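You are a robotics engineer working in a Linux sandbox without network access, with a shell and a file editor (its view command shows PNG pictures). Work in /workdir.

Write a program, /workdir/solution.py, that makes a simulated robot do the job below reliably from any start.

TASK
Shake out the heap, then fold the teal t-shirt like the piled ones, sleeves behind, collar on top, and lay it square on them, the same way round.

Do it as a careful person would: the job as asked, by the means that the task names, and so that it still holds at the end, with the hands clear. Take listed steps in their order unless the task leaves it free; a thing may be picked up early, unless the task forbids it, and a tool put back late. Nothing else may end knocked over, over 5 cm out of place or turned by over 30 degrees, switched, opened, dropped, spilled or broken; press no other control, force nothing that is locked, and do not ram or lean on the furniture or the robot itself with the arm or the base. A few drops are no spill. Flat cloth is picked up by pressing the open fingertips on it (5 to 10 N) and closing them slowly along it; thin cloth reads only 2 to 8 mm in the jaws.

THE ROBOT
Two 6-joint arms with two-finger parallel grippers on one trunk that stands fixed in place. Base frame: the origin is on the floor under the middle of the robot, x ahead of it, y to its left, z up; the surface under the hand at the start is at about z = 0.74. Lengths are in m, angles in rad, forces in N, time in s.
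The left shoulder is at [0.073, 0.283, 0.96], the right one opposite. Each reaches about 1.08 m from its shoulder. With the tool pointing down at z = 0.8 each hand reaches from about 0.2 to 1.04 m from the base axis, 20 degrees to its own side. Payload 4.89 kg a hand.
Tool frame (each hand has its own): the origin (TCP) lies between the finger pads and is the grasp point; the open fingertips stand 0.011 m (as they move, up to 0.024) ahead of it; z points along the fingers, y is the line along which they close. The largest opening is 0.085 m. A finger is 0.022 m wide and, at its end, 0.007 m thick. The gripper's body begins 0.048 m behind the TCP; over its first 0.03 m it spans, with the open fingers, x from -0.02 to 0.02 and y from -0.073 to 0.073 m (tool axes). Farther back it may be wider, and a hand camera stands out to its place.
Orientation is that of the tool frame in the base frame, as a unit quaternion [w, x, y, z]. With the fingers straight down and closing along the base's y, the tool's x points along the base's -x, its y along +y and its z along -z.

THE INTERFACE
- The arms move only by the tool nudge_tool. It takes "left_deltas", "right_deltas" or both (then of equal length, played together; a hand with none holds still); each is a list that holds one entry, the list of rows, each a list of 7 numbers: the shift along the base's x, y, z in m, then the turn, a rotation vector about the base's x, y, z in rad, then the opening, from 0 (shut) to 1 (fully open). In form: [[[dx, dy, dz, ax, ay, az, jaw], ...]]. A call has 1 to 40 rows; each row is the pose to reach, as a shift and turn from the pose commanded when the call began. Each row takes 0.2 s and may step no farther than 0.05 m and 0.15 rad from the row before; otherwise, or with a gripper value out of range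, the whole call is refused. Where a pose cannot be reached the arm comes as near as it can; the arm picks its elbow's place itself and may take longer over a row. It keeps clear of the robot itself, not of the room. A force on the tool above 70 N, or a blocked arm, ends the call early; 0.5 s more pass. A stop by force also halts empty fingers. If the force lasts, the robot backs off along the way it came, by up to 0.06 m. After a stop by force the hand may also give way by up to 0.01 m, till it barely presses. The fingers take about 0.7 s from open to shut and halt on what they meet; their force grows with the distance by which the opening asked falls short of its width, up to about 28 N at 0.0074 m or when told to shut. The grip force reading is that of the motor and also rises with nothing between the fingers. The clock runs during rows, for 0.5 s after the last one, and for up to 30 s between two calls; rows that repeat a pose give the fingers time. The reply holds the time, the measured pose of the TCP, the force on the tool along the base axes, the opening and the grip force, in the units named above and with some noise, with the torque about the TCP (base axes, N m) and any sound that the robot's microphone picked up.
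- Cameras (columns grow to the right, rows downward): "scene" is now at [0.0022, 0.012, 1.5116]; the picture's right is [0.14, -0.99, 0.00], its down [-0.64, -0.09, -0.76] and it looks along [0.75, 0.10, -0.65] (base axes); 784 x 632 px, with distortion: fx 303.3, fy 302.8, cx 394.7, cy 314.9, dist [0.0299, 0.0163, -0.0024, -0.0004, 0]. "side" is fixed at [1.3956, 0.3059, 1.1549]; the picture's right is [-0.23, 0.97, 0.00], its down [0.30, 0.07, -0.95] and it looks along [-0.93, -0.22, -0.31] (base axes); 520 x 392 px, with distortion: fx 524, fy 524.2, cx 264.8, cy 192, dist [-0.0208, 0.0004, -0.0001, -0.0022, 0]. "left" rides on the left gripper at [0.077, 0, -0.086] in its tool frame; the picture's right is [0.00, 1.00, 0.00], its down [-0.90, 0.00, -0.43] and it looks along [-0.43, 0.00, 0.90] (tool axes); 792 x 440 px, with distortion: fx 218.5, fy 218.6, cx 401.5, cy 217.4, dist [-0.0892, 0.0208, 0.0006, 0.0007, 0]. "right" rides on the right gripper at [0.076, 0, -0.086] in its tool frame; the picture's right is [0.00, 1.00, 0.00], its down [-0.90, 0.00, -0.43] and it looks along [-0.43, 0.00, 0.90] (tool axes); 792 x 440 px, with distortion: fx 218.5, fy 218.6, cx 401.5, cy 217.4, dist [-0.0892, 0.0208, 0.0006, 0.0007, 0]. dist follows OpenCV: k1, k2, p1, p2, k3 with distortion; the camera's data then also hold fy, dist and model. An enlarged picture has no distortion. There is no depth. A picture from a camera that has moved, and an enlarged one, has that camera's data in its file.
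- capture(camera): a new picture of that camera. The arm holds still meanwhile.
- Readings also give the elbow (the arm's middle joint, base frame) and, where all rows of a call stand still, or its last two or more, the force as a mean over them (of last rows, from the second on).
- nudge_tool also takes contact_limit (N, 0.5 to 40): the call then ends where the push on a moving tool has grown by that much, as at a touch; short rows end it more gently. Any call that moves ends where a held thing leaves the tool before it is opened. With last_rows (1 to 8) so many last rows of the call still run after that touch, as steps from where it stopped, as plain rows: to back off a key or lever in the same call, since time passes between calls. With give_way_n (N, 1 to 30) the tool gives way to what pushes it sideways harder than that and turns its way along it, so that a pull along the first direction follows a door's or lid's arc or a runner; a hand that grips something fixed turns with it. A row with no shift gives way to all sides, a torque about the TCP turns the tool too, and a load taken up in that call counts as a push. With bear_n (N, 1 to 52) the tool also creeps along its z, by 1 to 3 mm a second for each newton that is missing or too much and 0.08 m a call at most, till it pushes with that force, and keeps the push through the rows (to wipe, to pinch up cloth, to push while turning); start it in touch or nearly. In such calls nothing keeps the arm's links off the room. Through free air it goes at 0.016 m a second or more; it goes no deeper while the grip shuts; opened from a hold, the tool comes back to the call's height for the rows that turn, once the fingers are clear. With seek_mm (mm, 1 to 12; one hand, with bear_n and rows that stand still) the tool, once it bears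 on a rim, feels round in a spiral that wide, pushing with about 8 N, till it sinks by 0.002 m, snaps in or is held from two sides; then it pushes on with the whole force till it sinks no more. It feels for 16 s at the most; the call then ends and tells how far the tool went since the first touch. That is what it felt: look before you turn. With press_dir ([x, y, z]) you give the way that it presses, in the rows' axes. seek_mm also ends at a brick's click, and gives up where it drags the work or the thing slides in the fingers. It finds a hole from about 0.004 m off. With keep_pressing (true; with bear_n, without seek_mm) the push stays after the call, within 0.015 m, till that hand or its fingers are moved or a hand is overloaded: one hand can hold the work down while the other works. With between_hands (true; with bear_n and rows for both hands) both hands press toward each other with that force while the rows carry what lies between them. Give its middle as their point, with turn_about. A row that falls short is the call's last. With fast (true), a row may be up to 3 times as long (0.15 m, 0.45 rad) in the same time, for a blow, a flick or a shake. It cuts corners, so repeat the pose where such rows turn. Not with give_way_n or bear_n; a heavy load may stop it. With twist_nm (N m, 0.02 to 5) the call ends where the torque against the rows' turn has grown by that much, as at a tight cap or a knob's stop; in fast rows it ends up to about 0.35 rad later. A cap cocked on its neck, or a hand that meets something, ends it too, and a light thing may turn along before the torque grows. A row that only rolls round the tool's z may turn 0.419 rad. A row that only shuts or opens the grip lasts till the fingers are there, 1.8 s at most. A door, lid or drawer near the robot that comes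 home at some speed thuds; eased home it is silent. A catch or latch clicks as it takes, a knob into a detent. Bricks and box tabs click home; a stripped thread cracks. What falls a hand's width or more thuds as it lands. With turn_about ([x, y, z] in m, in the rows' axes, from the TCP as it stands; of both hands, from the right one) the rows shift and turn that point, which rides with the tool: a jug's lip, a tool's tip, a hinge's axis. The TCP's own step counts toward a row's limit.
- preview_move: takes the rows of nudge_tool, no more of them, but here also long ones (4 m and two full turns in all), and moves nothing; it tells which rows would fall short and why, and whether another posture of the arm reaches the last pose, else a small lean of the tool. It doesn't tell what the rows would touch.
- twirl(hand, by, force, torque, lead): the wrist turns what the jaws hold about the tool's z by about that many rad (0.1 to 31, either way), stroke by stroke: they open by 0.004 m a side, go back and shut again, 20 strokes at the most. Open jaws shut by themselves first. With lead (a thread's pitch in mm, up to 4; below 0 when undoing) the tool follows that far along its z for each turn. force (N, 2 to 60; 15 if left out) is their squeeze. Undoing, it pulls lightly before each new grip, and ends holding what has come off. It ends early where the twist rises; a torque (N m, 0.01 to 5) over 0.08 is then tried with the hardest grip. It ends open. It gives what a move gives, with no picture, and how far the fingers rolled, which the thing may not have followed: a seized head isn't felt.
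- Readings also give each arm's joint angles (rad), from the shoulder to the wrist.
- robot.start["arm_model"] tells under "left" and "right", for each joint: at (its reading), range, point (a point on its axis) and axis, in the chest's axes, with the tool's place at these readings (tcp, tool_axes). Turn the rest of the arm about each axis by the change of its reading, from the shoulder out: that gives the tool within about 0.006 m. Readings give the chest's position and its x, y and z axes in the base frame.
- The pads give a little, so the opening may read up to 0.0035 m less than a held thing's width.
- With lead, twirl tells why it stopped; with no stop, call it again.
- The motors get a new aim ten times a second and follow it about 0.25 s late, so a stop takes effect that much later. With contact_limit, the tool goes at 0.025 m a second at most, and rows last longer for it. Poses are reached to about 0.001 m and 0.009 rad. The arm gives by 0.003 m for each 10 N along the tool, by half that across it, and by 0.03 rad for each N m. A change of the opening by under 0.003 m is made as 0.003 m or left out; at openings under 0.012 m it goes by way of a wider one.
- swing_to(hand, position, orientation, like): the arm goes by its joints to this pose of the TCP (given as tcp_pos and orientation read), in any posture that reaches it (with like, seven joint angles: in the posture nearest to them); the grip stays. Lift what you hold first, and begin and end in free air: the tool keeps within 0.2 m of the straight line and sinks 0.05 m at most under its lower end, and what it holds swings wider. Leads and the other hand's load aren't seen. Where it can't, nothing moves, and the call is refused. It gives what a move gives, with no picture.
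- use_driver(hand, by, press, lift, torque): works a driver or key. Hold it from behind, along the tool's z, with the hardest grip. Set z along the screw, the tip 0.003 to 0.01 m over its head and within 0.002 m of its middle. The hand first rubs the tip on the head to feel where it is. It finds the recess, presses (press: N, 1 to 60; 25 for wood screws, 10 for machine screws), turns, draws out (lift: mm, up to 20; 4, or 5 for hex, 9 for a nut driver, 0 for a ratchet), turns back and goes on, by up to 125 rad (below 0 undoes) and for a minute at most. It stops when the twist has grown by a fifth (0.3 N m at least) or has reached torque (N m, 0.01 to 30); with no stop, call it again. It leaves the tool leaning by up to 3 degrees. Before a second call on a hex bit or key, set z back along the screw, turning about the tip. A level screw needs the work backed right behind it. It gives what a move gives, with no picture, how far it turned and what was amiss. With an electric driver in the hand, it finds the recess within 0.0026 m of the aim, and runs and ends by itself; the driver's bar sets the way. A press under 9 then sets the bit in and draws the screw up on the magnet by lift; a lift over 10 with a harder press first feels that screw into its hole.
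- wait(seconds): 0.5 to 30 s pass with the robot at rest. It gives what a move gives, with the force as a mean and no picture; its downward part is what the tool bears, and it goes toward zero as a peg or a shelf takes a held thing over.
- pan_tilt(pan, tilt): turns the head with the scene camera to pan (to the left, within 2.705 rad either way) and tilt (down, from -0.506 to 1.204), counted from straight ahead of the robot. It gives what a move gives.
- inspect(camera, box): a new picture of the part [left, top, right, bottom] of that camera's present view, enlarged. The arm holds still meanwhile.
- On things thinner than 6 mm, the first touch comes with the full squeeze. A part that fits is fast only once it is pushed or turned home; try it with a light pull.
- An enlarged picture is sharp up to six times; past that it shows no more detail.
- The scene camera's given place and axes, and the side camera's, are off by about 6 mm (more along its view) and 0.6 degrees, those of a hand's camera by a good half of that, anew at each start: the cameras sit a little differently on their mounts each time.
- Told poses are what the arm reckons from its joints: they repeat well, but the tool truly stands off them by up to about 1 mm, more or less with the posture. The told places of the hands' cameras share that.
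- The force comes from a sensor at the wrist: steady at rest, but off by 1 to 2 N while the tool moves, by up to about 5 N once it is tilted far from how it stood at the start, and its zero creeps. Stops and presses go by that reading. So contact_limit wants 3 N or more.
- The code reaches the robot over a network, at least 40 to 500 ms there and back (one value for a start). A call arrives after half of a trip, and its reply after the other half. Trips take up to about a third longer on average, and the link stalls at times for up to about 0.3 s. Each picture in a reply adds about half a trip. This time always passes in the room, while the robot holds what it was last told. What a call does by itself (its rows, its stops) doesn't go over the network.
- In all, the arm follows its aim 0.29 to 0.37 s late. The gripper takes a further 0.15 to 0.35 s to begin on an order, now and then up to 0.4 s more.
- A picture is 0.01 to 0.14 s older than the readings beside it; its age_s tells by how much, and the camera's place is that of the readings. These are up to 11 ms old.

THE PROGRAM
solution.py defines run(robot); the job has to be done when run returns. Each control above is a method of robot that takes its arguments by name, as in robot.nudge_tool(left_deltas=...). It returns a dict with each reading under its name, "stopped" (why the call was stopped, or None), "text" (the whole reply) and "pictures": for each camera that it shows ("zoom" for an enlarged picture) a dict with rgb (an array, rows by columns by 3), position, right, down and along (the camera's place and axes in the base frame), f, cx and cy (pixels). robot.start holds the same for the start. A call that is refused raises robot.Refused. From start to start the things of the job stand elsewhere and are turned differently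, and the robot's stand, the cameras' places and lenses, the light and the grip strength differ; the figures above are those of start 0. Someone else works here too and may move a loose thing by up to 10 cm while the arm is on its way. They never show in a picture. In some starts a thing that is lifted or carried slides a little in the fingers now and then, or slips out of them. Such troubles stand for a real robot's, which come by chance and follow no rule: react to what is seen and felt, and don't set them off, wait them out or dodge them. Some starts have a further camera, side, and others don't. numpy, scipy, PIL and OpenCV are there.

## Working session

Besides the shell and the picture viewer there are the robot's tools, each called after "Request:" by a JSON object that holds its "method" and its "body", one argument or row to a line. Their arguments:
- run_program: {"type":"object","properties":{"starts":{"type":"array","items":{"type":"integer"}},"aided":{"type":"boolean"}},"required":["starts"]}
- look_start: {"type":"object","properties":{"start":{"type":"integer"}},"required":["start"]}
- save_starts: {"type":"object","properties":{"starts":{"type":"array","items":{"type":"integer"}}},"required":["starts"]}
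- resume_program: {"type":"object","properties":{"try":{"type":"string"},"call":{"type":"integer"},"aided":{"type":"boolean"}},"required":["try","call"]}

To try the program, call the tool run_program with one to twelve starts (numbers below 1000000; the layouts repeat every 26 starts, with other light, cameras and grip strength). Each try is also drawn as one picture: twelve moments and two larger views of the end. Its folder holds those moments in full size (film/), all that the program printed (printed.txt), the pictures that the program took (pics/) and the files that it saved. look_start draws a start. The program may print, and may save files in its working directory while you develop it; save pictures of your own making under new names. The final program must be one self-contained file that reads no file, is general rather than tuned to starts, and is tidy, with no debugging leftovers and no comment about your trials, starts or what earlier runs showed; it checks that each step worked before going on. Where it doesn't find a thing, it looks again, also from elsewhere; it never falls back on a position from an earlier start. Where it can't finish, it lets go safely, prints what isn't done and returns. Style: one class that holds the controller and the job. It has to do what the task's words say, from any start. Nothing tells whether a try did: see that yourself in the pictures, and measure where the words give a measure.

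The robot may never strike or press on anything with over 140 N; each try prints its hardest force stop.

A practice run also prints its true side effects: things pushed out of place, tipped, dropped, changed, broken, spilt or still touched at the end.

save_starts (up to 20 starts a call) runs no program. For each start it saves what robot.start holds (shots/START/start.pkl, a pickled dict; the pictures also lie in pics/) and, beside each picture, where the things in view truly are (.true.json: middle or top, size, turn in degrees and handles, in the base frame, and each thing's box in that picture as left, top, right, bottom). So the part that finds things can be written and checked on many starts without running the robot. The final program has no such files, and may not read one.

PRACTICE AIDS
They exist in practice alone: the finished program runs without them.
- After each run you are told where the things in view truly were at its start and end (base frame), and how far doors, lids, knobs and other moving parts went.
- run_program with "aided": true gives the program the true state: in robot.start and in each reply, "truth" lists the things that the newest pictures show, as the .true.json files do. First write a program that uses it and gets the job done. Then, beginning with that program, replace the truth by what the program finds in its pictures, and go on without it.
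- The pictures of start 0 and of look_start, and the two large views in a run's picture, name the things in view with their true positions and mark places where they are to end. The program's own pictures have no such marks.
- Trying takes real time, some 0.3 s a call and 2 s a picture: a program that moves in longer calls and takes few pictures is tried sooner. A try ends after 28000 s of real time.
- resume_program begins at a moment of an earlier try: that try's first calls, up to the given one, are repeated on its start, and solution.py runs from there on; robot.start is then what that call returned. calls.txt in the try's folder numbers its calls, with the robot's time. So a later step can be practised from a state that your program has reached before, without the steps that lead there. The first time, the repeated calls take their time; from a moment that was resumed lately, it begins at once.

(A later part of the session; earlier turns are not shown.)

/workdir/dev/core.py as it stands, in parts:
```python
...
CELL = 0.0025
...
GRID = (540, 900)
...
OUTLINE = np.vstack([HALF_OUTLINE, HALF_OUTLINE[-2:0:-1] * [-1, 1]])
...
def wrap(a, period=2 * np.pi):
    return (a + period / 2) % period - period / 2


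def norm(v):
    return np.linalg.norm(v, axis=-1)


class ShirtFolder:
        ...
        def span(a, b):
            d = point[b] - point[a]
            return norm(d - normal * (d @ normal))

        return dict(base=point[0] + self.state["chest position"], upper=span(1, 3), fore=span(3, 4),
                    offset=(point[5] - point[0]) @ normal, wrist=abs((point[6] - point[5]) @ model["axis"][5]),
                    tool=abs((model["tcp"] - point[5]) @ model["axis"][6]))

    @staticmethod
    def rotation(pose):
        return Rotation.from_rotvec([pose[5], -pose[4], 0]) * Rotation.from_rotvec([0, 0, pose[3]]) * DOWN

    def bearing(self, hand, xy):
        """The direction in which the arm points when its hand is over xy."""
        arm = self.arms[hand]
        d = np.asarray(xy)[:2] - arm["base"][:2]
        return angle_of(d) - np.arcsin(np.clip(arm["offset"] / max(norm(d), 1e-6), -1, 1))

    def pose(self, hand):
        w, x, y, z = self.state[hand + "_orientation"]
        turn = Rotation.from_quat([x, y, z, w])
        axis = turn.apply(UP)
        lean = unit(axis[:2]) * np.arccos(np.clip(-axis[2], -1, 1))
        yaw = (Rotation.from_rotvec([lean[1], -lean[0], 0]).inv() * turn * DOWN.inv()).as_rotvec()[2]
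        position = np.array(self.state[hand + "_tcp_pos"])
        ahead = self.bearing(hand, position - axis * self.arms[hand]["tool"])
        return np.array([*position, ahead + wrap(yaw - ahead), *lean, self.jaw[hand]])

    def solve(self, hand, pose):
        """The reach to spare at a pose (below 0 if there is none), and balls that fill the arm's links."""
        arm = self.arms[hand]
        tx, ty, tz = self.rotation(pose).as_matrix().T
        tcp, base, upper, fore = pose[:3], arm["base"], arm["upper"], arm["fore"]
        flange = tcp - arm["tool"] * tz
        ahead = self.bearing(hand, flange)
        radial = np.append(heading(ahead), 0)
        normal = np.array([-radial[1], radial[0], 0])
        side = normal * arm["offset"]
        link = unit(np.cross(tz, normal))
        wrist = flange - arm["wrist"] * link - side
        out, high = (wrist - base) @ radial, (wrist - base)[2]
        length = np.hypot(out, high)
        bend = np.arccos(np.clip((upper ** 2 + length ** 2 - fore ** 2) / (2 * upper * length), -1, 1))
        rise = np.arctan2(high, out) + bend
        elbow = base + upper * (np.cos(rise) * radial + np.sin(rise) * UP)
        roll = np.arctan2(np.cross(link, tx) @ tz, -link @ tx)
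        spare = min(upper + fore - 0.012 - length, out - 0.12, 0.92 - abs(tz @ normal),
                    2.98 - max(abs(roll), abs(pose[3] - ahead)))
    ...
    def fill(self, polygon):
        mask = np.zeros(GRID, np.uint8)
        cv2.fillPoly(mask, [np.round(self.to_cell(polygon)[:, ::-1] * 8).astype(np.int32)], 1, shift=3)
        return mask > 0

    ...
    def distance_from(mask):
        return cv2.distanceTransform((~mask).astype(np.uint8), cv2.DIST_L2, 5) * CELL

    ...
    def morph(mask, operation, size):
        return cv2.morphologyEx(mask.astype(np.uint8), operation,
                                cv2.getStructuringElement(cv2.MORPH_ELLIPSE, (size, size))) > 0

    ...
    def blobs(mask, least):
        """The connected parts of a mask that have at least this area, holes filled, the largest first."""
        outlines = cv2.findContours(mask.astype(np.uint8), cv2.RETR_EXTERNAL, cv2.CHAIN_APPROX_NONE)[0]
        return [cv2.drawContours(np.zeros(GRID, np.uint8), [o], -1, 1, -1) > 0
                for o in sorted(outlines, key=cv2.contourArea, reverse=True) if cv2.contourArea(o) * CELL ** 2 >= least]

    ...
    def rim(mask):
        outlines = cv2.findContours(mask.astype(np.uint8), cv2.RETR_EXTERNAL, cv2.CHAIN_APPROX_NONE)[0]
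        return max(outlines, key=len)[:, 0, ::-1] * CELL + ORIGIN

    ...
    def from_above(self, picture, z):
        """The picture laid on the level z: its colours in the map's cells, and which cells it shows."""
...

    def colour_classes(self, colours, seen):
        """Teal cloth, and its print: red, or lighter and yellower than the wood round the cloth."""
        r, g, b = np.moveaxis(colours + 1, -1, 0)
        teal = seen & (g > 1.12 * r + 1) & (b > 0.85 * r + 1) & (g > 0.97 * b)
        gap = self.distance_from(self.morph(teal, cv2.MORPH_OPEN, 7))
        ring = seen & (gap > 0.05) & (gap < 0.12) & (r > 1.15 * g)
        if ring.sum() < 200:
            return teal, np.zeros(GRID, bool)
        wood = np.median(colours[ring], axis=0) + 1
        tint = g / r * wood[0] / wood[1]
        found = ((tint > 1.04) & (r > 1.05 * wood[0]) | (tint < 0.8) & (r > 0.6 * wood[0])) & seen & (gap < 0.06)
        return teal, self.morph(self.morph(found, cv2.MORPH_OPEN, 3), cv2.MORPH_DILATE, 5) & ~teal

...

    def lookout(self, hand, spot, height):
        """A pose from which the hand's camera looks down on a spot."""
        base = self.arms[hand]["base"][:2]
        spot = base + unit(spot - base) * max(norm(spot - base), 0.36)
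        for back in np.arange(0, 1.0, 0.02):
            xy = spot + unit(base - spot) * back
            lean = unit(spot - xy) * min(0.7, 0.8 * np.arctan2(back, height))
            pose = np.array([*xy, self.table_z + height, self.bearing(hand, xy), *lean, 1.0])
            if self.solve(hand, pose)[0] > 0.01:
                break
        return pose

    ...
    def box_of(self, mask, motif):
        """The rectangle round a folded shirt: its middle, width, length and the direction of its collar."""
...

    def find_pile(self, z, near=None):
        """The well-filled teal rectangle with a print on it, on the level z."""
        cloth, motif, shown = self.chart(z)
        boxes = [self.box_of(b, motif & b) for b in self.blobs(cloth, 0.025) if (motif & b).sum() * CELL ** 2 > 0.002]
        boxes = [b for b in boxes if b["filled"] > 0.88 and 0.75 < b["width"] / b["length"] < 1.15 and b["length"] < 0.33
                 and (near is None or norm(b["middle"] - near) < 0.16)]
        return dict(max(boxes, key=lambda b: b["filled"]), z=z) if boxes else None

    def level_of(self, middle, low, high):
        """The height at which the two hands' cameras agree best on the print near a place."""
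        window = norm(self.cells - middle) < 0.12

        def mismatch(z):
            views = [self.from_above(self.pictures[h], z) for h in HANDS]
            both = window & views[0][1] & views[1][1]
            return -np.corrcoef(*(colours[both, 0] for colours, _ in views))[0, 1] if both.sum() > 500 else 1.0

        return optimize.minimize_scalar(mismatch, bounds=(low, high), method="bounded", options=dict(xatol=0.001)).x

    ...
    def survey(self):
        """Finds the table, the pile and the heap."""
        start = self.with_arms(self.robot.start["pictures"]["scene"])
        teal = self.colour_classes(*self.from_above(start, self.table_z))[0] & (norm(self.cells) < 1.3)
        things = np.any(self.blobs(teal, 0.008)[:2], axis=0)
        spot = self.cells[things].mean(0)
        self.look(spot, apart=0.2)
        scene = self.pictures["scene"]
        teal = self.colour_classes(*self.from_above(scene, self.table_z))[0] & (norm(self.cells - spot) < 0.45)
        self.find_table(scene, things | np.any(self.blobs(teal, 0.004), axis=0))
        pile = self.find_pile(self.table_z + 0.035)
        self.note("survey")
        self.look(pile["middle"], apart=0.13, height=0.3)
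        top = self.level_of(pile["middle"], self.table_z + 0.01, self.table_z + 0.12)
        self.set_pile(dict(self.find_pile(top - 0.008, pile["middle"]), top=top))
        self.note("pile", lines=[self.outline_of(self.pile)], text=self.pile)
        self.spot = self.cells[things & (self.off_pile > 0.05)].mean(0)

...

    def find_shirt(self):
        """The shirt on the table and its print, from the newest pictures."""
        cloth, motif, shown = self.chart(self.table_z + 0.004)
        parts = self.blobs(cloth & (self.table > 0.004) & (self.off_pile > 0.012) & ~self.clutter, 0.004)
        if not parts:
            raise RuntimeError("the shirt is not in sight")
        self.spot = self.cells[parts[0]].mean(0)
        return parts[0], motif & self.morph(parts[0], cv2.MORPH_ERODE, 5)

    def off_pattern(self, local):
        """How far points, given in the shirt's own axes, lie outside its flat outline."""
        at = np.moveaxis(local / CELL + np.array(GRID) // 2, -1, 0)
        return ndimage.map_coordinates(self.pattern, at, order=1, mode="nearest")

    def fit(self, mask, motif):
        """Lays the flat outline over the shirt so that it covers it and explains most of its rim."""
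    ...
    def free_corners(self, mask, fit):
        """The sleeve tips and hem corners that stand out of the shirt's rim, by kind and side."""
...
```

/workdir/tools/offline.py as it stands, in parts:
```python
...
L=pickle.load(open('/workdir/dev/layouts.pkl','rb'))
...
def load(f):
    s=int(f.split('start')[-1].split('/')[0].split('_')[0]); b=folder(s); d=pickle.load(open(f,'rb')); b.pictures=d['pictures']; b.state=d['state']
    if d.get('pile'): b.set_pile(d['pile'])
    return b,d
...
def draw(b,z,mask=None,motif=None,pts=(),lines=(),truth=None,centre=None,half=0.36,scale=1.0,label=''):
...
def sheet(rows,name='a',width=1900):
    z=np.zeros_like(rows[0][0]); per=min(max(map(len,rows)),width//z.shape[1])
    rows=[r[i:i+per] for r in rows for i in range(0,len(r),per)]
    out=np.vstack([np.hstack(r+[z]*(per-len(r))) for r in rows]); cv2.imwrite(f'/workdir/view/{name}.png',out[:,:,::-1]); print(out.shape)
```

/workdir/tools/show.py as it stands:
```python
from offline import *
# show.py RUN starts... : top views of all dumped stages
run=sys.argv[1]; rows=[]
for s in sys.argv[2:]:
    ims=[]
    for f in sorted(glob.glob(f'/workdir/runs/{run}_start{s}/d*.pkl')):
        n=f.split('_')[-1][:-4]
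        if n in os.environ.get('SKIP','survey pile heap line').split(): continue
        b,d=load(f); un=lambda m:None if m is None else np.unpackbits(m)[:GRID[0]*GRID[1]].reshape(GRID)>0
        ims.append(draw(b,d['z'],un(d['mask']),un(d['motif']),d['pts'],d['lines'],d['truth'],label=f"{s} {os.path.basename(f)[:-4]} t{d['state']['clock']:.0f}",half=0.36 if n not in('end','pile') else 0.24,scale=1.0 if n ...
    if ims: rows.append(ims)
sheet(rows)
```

View /workdir/view/a.png

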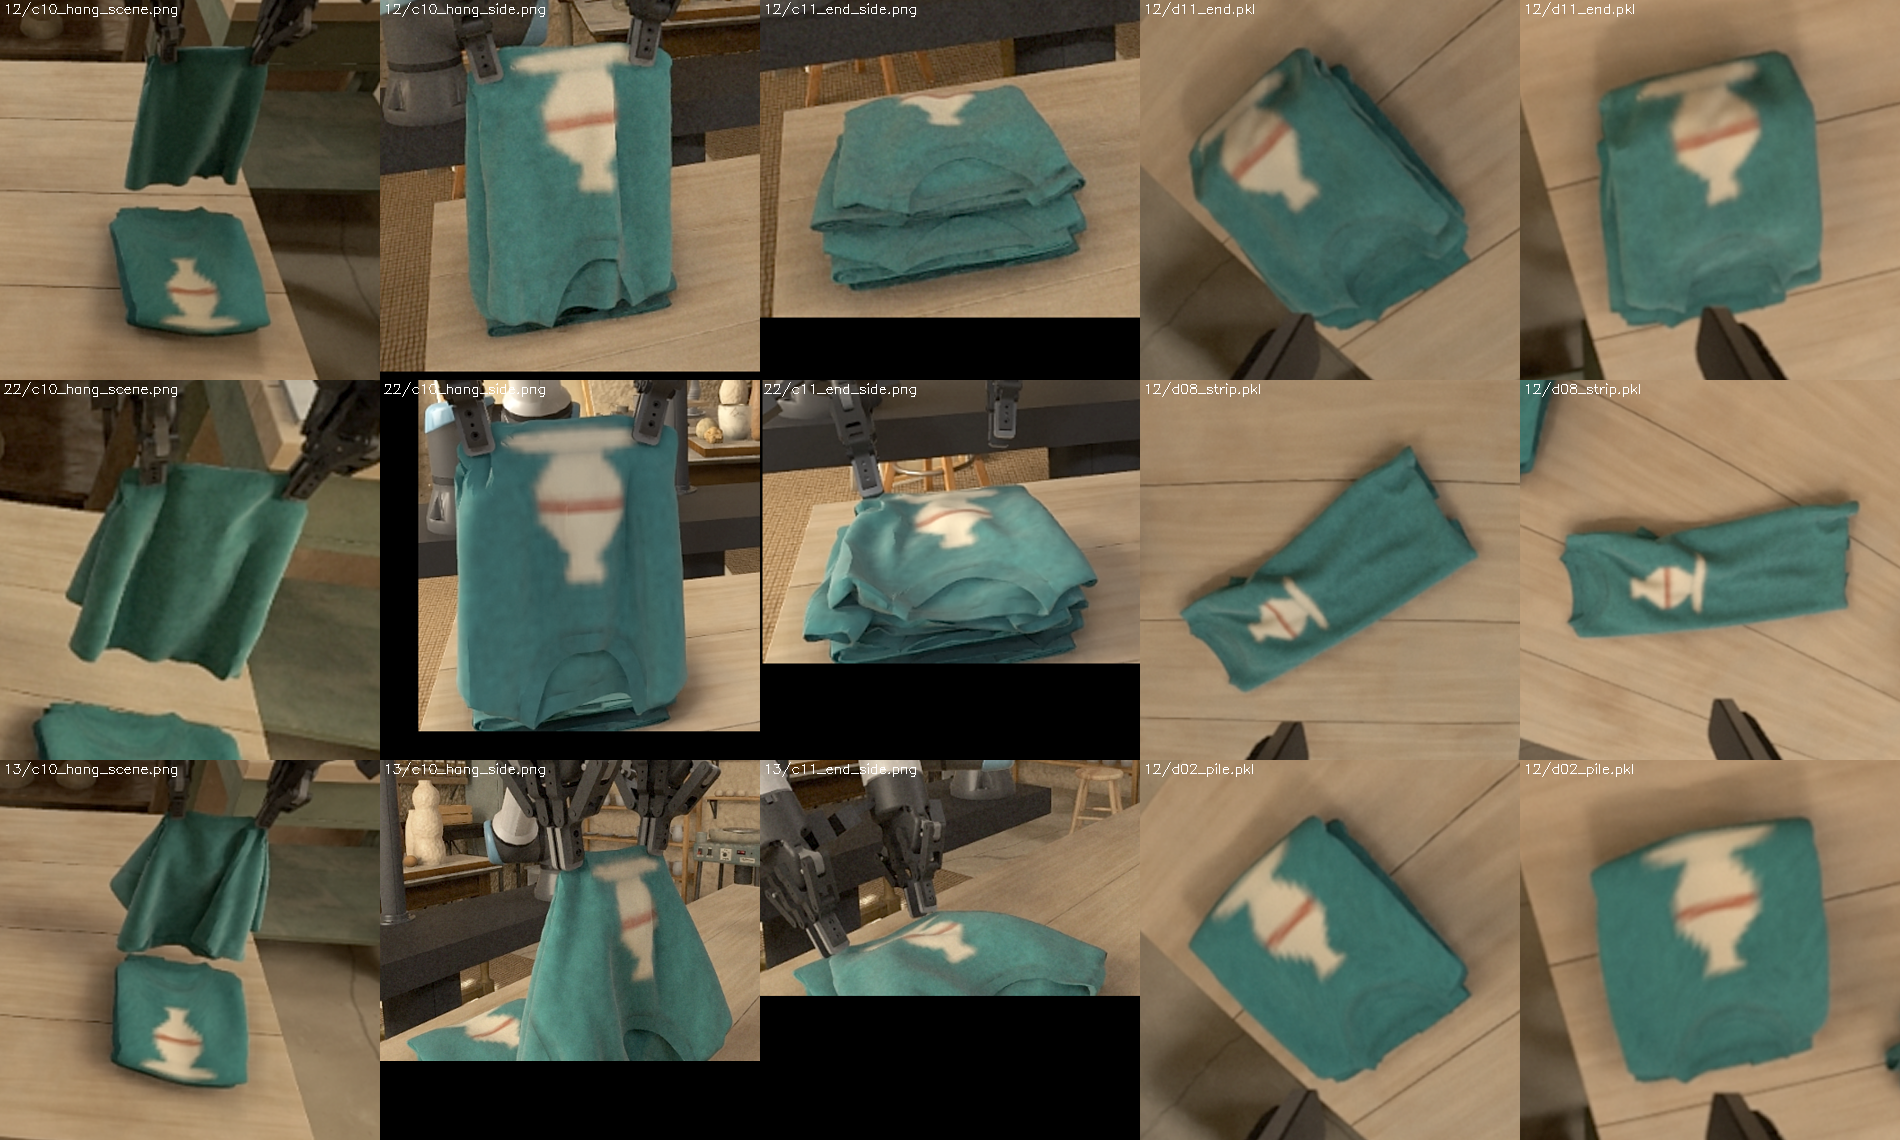

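```bash
cd /workdir/tools; SKIP="survey pile heap strip end fit" python3 show.py 005 0 1 2 3 9 20 23; python3 - <<'EOF'
import cv2
a=cv2.imread('/workdir/view/a.png'); cv2.imwrite('/workdir/view/a.png',cv2.resize(a,None,fx=0.75,fy=0.75,interpolation=cv2.INTER_AREA))
EOF
cut -c1-200 ../runs/005_start2/log.txt | sed -n 9,36p
```

```text
(2016, 1152, 3)
  [13] nudge n=12  cpu 0.2 real 123 t=15.7 l [0.7, 0.105, 0.799] w0.0101 F[-1, -1, 1] | r [0.599, -0.311, 1.14] w0.0851 F[0, 0, 0]
 ('site', (0.07950559833159933, ([0.55, 0.44]), 0.0, 0.11769312926448106))
  [14] nudge n=18  cpu 0.1 real 112 t=20.3 l [0.55, 0.44, 0.782] w0.0091 F[0, -2, 4] | r [0.6, -0.31, 1.14] w0.0851 F[0, 0, 0]
  [15] nudge n=5  cpu 0.0 real 58 t=22.6 l [0.55, 0.441, 0.782] w0.0091 F[0, -1, 4] | r [0.549, 0.19, 1.14] w0.0851 F[0, 0, 0]
   truth line open 0.21 [[0.575, 0.222, 0.743], [0.517, 0.343, 0.762], [0.66, 0.297, 0.747], [0.535, 0.236, 0.741]] [0.668, 0.363, 0.742] top 0.819
  [18] nudge n=15  cpu 0.1 real 68 t=27.3 l [0.607, 0.474, 1.138] w0.0851 F[0, 0, 0] | r [0.579, 0.249, 0.767] w0.0467 F[0, -1, 5]
  [19] nudge n=9 {'bear_n': 7.0} cpu 0.0 real 66 t=30.9 l [0.608, 0.474, 1.139] w0.0851 F[0, 0, 0] | r [0.579, 0.25, 0.768] w0.0051 F[0, 0, 9]
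 ('site', (0.07147834658973345, ([ 0.75, -0.3 ]), 0.17453292519943295, 0.0547344970703125))
  [20] nudge n=23  cpu 0.1 real 114 t=36.7 l [0.593, 0.556, 1.14] w0.0851 F[0, 0, 0] | r [0.748, -0.3, 0.776] w0.0047 F[0, 1, 1]
  [21] nudge n=4  cpu 0.0 real 34 t=38.5 l [0.671, 0.143, 1.14] w0.0851 F[0, 1, 0] | r [0.748, -0.3, 0.776] w0.0047 F[0, 1, 2]
   truth line open 0.29 [[0.723, -0.297, 0.758], [0.73, -0.164, 0.757], [0.769, 0.134, 0.742], [0.747, -0.287, 0.747]] [0.772, -0.143, 0.741] top 0.793
  [24] nudge n=16  cpu 0.1 real 49 t=43.5 l [0.76, 0.121, 0.765] w0.0464 F[0, 0, 0] | r [0.599, -0.311, 1.139] w0.0851 F[0, 0, 0]
  [25] nudge n=9 {'bear_n': 7.0} cpu 0.0 real 41 t=46.1 l [0.761, 0.12, 0.764] w0.004 F[-1, 1, 6] | r [0.599, -0.311, 1.139] w0.0851 F[0, 0, 1]
 ('site', (0.07703587005006157, ([0.55, 0.52]), 0.0, 0.05382978071785116))
  [26] nudge n=23  cpu 0.1 real 112 t=51.9 l [0.549, 0.52, 0.778] w0.004 F[0, -1, 1] | r [0.6, -0.31, 1.14] w0.0851 F[1, 0, 0]
  [27] nudge n=4  cpu 0.0 real 32 t=53.7 l [0.549, 0.52, 0.778] w0.004 F[1, -1, 1] | r [0.549, 0.07, 1.14] w0.0851 F[0, 0, 0]
   truth line open 0.34 [[0.598, 0.067, 0.746], [0.633, 0.207, 0.755], [0.536, 0.514, 0.758], [0.508, 0.067, 0.748]] [0.535, 0.327, 0.742] top 0.787
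  [30] nudge n=14  cpu 0.1 real 41 t=58.2 l [0.599, 0.31, 1.14] w0.0851 F[0, 0, 0] | r [0.529, 0.083, 0.766] w0.0477 F[0, 0, 3]
  [31] nudge n=9 {'bear_n': 7.0} cpu 0.0 real 46 t=61.0 l [0.599, 0.31, 1.14] w0.0851 F[0, 0, 0] | r [0.529, 0.084, 0.768] w0.004 F[1, 0, 6]
  [32] nudge n=9  cpu 0.0 real 29 t=64.8 l [0.514, 0.42, 1.14] w0.0851 F[0, 0, 0] | r [0.618, 0.124, 1.136] w0.0847 F[0, 0, 0]
strip {'mark': [0.593, 0.322], 'axes': [[0.003, 1.0], [-1.0, 0.003]], 'collar': 0.231, 'hem': -0.256, 'edges': {1: ([-0.097,  0.093]), -1: ([ 0.066, -0.045])}, 'widths': [0.107, 0.176], 'ragged': 0.02
   truth strip open 0.35 [[0.593, 0.067, 0.742], [0.632, 0.206, 0.755], [0.539, 0.531, 0.741], [0.507, 0.058, 0.746]] [0.536, 0.323, 0.742] top 0.786
   truth grips open 0.35 [[0.593, 0.067, 0.742], [0.632, 0.206, 0.755], [0.539, 0.531, 0.741], [0.507, 0.058, 0.746]] [0.536, 0.323, 0.742] top 0.786
 [(1.56733321172214, 1.436474895335869, {'left': ([ 0.518,  0.321,  0.765, -0.019,  0.17 , -0.003,  0.55 ]), 'right': ([ 0.616,  0.32 ,  0.766,  3.123,  0.18 , -0.003,  0.55 ])}, -0.029664568615204695
  [36] nudge n=10  cpu 0.2 real 4 t=68.3 l [0.517, 0.341, 0.901] w0.0471 F[0, 0, 0] | r [0.616, 0.284, 0.901] w0.0467 F[-1, 0, 1]
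      ! left hand out of reach, approached as far as the arm can: row 8 (row 8: the arm would meet the other arm; short by 0.011 m and 0.017 rad)
      ! right hand out of reach, approached as far as the arm can: row 8 (row 8: the arm would meet the other arm; short by 0.01 m and 0.07 rad)
      ! stops so far: 1
```

View /workdir/view/a.png

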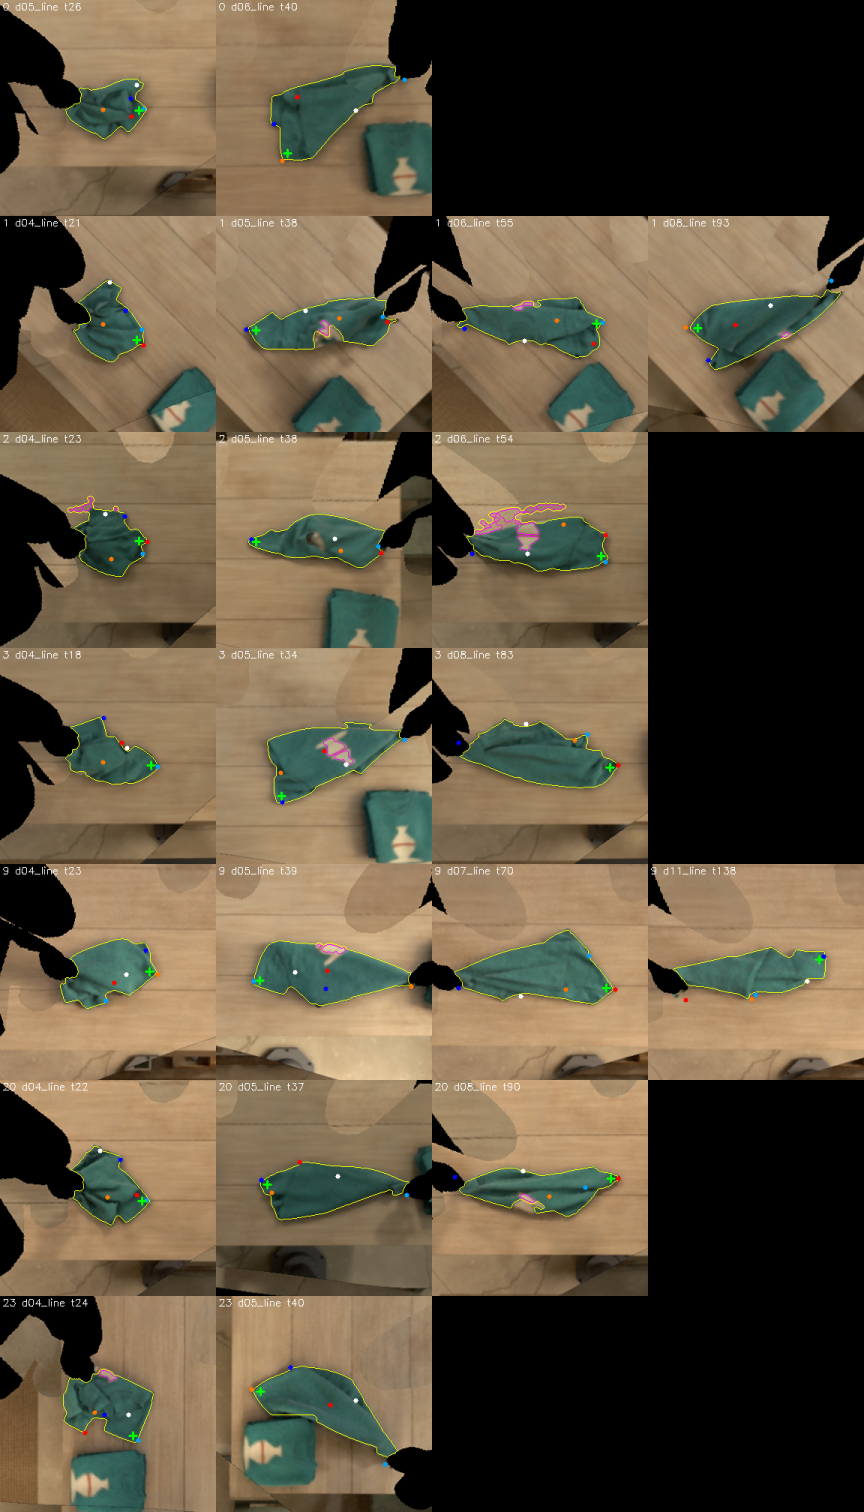

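```bash
cd /workdir; python3 - <<'EOF'
s=open('dev/core.py').read()
a=s.index('    def colour_classes('); b=s.index('    def lookout(')
s=s[:a]+'''    @staticmethod
    def is_teal(colours):
        r, g, b = np.moveaxis(colours + 1, -1, 0)
        return (g > 1.12 * r + 1) & (b > 0.85 * r + 1) & (g > 0.97 * b)

    def chart(self, z):
        """Where the newest pictures show teal cloth on the level z, and where the red band of its print."""
        shown, bare, teal, red = (np.zeros(GRID, bool) for _ in range(4))
        for camera, picture in self.pictures.items():
            colours, seen = self.from_above(picture, z)
            if camera == "scene":
                seen &= ~shown
            cloth = seen & self.is_teal(colours)
            lit = seen & ~cloth & (colours[..., 0] > 35)
            near = lit & (self.distance_from(self.morph(cloth, cv2.MORPH_OPEN, 7)) < 0.1)
            if near.sum() > 200:
                redness = colours[..., 0] / (colours[..., 1] + 1)
                red |= near & (redness > 1.17 * np.median(redness[near]))
            bare |= lit
            teal |= cloth
            shown |= seen
        return self.morph(self.morph(teal & ~bare, cv2.MORPH_OPEN, 3), cv2.MORPH_CLOSE, 3), red

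    def print_in(self, outline, teal, red):
        """The gaps in the teal inside an outline that are the print: enclosed by cloth, or with the red band."""
        gaps, count = ndimage.label(self.morph(outline & ~teal, cv2.MORPH_OPEN, 3))
        inner = self.morph(outline, cv2.MORPH_ERODE, 3)
        labels = np.arange(1, count + 1)
        size, banded, exposed = (ndimage.sum_labels(m, gaps, labels) for m in (gaps > 0, red, ~inner))
        return np.isin(gaps, labels[(size > 30) & ((banded > 12) | (exposed == 0))])

'''+s[b:]
a=s.index('    def find_pile('); b=s.index('    def level_of(')
s=s[:a]+'''    def find_pile(self, z, near=None):
        """The well-filled teal rectangle with a print on it, on the level z."""
        teal, red = self.chart(z)
        boxes = []
        for blob in self.blobs(teal, 0.02):
            hull = self.fill(cv2.convexHull(self.rim(blob).astype(np.float32))[:, 0])
            motif = self.print_in(self.morph(hull, cv2.MORPH_ERODE, 5), teal, red)
            if motif.sum() * CELL ** 2 > 0.002:
                boxes.append(self.box_of(blob | motif | self.morph(motif, cv2.MORPH_DILATE, 7) & hull, motif))
        boxes = [b for b in boxes if b["filled"] > 0.88 and 0.75 < b["width"] / b["length"] < 1.15 and b["length"] < 0.33
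                 and (near is None or norm(b["middle"] - near) < 0.16)]
        return dict(max(boxes, key=lambda b: b["filled"]), z=z) if boxes else None

'''+s[b:]
s=s.replace('''        teal = self.colour_classes(*self.from_above(start, self.table_z))[0] & (norm(self.cells) < 1.3)''','''        colours, seen = self.from_above(start, self.table_z)
        teal = self.is_teal(colours) & seen & (norm(self.cells) < 1.3)''')
s=s.replace('''        teal = self.colour_classes(*self.from_above(scene, self.table_z))[0] & (norm(self.cells - spot) < 0.45)''','''        colours, seen = self.from_above(scene, self.table_z)
        teal = self.is_teal(colours) & seen & (norm(self.cells - spot) < 0.45)''')
a=s.index('    def find_shirt('); b=s.index('    def off_pattern(')
s=s[:a]+'''    def find_shirt(self):
        """The shirt on the table and its print, from the newest pictures."""
        teal, red = self.chart(self.table_z + 0.004)
        teal &= (self.table > 0.004) & (self.off_pile > 0.015) & ~self.clutter
        parts = self.blobs(self.morph(teal, cv2.MORPH_CLOSE, 25), 0.004)
        if not parts:
            raise RuntimeError("the shirt is not in sight")
        motif = self.print_in(parts[0], teal, red)
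        mask = self.blobs(self.morph(parts[0] & teal | motif, cv2.MORPH_CLOSE, 5), 0)[0]
        self.spot = self.cells[mask].mean(0)
        return mask, motif & mask

'''+s[b:]
open('dev/core.py','w').write(s)
EOF
cd tools; cat > t_fit.py <<'EOF'
from offline import *
ims=[]
for f in sorted(sum([glob.glob(a) for a in sys.argv[1:]],[])):
    b,d=load(f); t=time.process_time(); m,mo=b.find_shirt(); t1=time.process_time(); fit=b.fit(m,mo); c=b.free_corners(m,fit); t2=time.process_time()
    tr=[t for t in d['truth'] if t['name']=='teal t-shirt'][0]
    print(f[8:],{k:round(float(fit[k]),2) for k in('explained','outside','open','front')},tr['lies_open'],'print',round(mo.sum()*CELL**2,4),(b.cells[mo].mean(0)-fit['origin'])@fit['axes'].T if mo.any() else '','neck',(tr['neck'][:2]-fit['origin'])@fit['axes'].T,round(t1-t,2))
    ims.append(draw(b,0.744,m,mo,[x[0] for x in c.values()],[fit['origin']+OUTLINE@fit['axes']],d['truth'],label=f[8:-4],half=0.33,scale=0.88))
sheet([ims])
EOF
python3 t_fit.py '../runs/005*/d*fit.pkl' '../runs/005*/d0[6-8]*strip.pkl'; python3 - <<'EOF'
from offline import *
for f in sorted(glob.glob('../runs/005*/d0[12]_*.pkl')):
    b,d=load(f); s=int(f.split('start')[1].split('/')[0]); p=b.find_pile(0.771)
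    print(f[8:],p and (p['middle']-L[s]['pile'],round(wrap(p['turn']-L[s]['yaw']-np.pi/2),3),round(p['width'],3),round(p['length'],3),round(p['filled'],2)))
EOF
```

```text
005_start0/d07_strip.pkl {'explained': 0.55, 'outside': 0.0, 'open': 0.65, 'front': 1.0} 0.64 print 0.0073 [ 0.013 -0.156] neck [ 0.004 -0.002] 0.17
005_start1/d07_fit.pkl {'explained': 0.6, 'outside': 0.0, 'open': 0.73, 'front': 0.0} 0.73 print 0.0  neck [ 0.009 -0.207] 0.16
005_start1/d09_fit.pkl {'explained': 0.57, 'outside': 0.0, 'open': 0.64, 'front': 1.0} 0.64 print 0.0019 [ 0.006 -0.112] neck [0.007 0.004] 0.16
005_start12/d06_fit.pkl {'explained': 0.62, 'outside': 0.0, 'open': 0.69, 'front': 1.0} 0.68 print 0.0075 [ 0.005 -0.161] neck [ 0.005 -0.001] 0.15
005_start12/d07_fit.pkl {'explained': 0.69, 'outside': 0.0, 'open': 0.83, 'front': 1.0} 0.81 print 0.0079 [ 0.005 -0.167] neck [-0.007 -0.004] 0.15
005_start12/d08_strip.pkl {'explained': 0.34, 'outside': 0.0, 'open': 0.44, 'front': 1.0} 0.45 print 0.0082 [-0.005 -0.159] neck [ 0.008 -0.002] 0.15
005_start13/d06_fit.pkl {'explained': 0.64, 'outside': 0.0, 'open': 0.68, 'front': 1.0} 0.67 print 0.0076 [ 0.006 -0.154] neck [0.006 0.005] 0.16
005_start13/d07_fit.pkl {'explained': 0.77, 'outside': 0.0, 'open': 0.88, 'front': 1.0} 0.86 print 0.0078 [ 0.002 -0.162] neck [-0.002 -0.002] 0.18
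005_start13/d08_strip.pkl {'explained': 0.37, 'outside': 0.0, 'open': 0.43, 'front': 1.0} 0.44 print 0.0091 [ 0.023 -0.15 ] neck [-0.006  0.002] 0.18
005_start19/d06_strip.pkl {'explained': 0.57, 'outside': 0.0, 'open': 0.67, 'front': 1.0} 0.66 print 0.0091 [ 0.008 -0.178] neck [0.003 0.001] 0.1
005_start2/d07_strip.pkl {'explained': 0.47, 'outside': 0.07, 'open': 0.28, 'front': 0.0} 0.35 print 0.0  neck [-0.017 -0.048] 0.1
005_start20/d06_fit.pkl {'explained': 0.62, 'outside': 0.0, 'open': 0.76, 'front': 0.0} 0.74 print 0.0  neck [ 0.005 -0.19 ] 0.11
005_start20/d07_fit.pkl {'explained': 0.67, 'outside': 0.0, 'open': 0.87, 'front': 1.0} 0.84 print 0.0076 [ 0.004 -0.162] neck [ 0.018 -0.015] 0.1
005_start20/d09_fit.pkl {'explained': 0.65, 'outside': 0.0, 'open': 0.66, 'front': 1.0} 0.67 print 0.0073 [-0.002 -0.161] neck [0.003 0.007] 0.14
005_start22/d06_fit.pkl {'explained': 0.6, 'outside': 0.0, 'open': 0.67, 'front': 1.0} 0.67 print 0.0092 [ 0.01  -0.162] neck [0.001 0.011] 0.13
005_start22/d07_fit.pkl {'explained': 0.85, 'outside': 0.0, 'open': 0.91, 'front': 1.0} 0.9 print 0.0091 [ 0.004 -0.168] neck [-0.     0.007] 0.12
005_start22/d08_strip.pkl {'explained': 0.37, 'outside': 0.0, 'open': 0.44, 'front': 1.0} 0.47 print 0.0094 [ 0.023 -0.155] neck [0.   0.01] 0.11
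005_start23/d06_fit.pkl {'explained': 0.64, 'outside': 0.0, 'open': 0.64, 'front': 1.0} 0.62 print 0.0015 [ 0.003 -0.115] neck [-0.002 -0.001] 0.2
005_start23/d07_fit.pkl {'explained': 0.53, 'outside': 0.0, 'open': 0.81, 'front': 1.0} 0.81 print 0.0082 [ 0.009 -0.154] neck [ 0.025 -0.015] 0.2
005_start23/d08_fit.pkl {'explained': 0.65, 'outside': 0.0, 'open': 0.86, 'front': 1.0} 0.85 print 0.0084 [-0.004 -0.166] neck [-0.001 -0.032] 0.11
005_start3/d06_fit.pkl {'explained': 0.67, 'outside': 0.0, 'open': 0.75, 'front': 0.0} 0.72 print 0.0  neck [ 0.018 -0.222] 0.11
005_start3/d07_fit.pkl {'explained': 0.62, 'outside': 0.0, 'open': 0.83, 'front': 1.0} 0.8 print 0.0074 [-0.005 -0.146] neck [ 0.006 -0.004] 0.12
005_start3/d09_fit.pkl {'explained': 0.65, 'outside': 0.0, 'open': 0.62, 'front': 1.0} 0.62 print 0.0064 [-0.01 -0.16] neck [-0.005 -0.002] 0.11
005_start3/d10_fit.pkl {'explained': 0.76, 'outside': 0.0, 'open': 0.82, 'front': 1.0} 0.8 print 0.0074 [-0.003 -0.169] neck [ 0.007 -0.004] 0.12
005_start5/d06_strip.pkl {'explained': 0.62, 'outside': 0.0, 'open': 0.66, 'front': 1.0} 0.67 print 0.0086 [ 0.011 -0.159] neck [0.008 0.01 ] 0.15
005_start9/d06_fit.pkl {'explained': 0.65, 'outside': 0.0, 'open': 0.65, 'front': 0.0} 0.63 print 0.0  neck [-0.004 -0.   ] 0.16
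005_start9/d08_fit.pkl {'explained': 0.63, 'outside': 0.0, 'open': 0.65, 'front': 1.0} 0.64 print 0.0084 [-0.005 -0.167] neck [-0.004 -0.006] 0.14
005_start9/d09_fit.pkl {'explained': 0.71, 'outside': 0.0, 'open': 0.81, 'front': 1.0} 0.8 print 0.0084 [ 0.003 -0.162] neck [ 0.005 -0.004] 0.15
005_start9/d10_fit.pkl {'explained': 0.49, 'outside': 0.0, 'open': 0.79, 'front': 1.0} 0.77 print 0.0085 [ 0.002 -0.175] neck [-0.005 -0.059] 0.15
(928, 1856, 3)
005_start0/d01_survey.pkl (array([ 0.003, -0.005]), -0.032, 0.197, 0.22, 0.99)
005_start0/d02_pile.pkl (array([-0.003, -0.007]), -0.01, 0.196, 0.214, 0.99)
005_start1/d01_survey.pkl (array([-0.003, -0.004]), 0.0, 0.204, 0.228, 0.97)
005_start1/d02_pile.pkl (array([-0.003, -0.004]), 0.0, 0.197, 0.221, 1.0)
005_start12/d01_survey.pkl (array([-0.001, -0.005]), -0.017, 0.198, 0.216, 1.01)
005_start12/d02_pile.pkl (array([-0.004, -0.007]), -0.017, 0.198, 0.214, 1.0)
005_start13/d01_survey.pkl (array([ 0.003, -0.002]), -0.031, 0.199, 0.22, 0.99)
005_start13/d02_pile.pkl (array([-0.001, -0.001]), -0.02, 0.199, 0.218, 0.99)
005_start19/d01_survey.pkl (array([-0., -0.]), -0.017, 0.201, 0.219, 1.0)
005_start19/d02_pile.pkl (array([-0.002, -0.002]), -0.017, 0.198, 0.216, 1.01)
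005_start2/d01_survey.pkl (array([ 0.003, -0.002]), -0.039, 0.199, 0.22, 0.99)
005_start2/d02_pile.pkl (array([-0.   , -0.003]), -0.013, 0.198, 0.219, 0.99)
005_start20/d01_survey.pkl (array([-0.006, -0.005]), -0.007, 0.2, 0.222, 0.99)
005_start20/d02_pile.pkl (array([-0.007, -0.004]), 0.002, 0.199, 0.219, 0.99)
005_start22/d01_survey.pkl (array([0.002, 0.006]), -0.064, 0.204, 0.217, 0.99)
005_start22/d02_pile.pkl (array([0.   , 0.005]), -0.033, 0.202, 0.215, 0.99)
005_start23/d01_survey.pkl (array([-0.006,  0.003]), -0.004, 0.21, 0.226, 0.99)
005_start23/d02_pile.pkl (array([-0.003, -0.001]), -0.052, 0.198, 0.224, 0.99)
005_start3/d01_survey.pkl (array([0.001, 0.005]), -0.03, 0.205, 0.22, 0.99)
005_start3/d02_pile.pkl (array([0.001, 0.007]), -0.03, 0.205, 0.219, 0.99)
005_start5/d01_survey.pkl (array([-0.   ,  0.002]), 0.009, 0.192, 0.227, 0.99)
005_start5/d02_pile.pkl (array([0.   , 0.001]), -0.006, 0.201, 0.214, 1.0)
005_start9/d01_survey.pkl (array([-0.002,  0.003]), -0.028, 0.205, 0.218, 0.99)
005_start9/d02_pile.pkl (array([-0.001,  0.003]), -0.002, 0.206, 0.216, 0.99)
```

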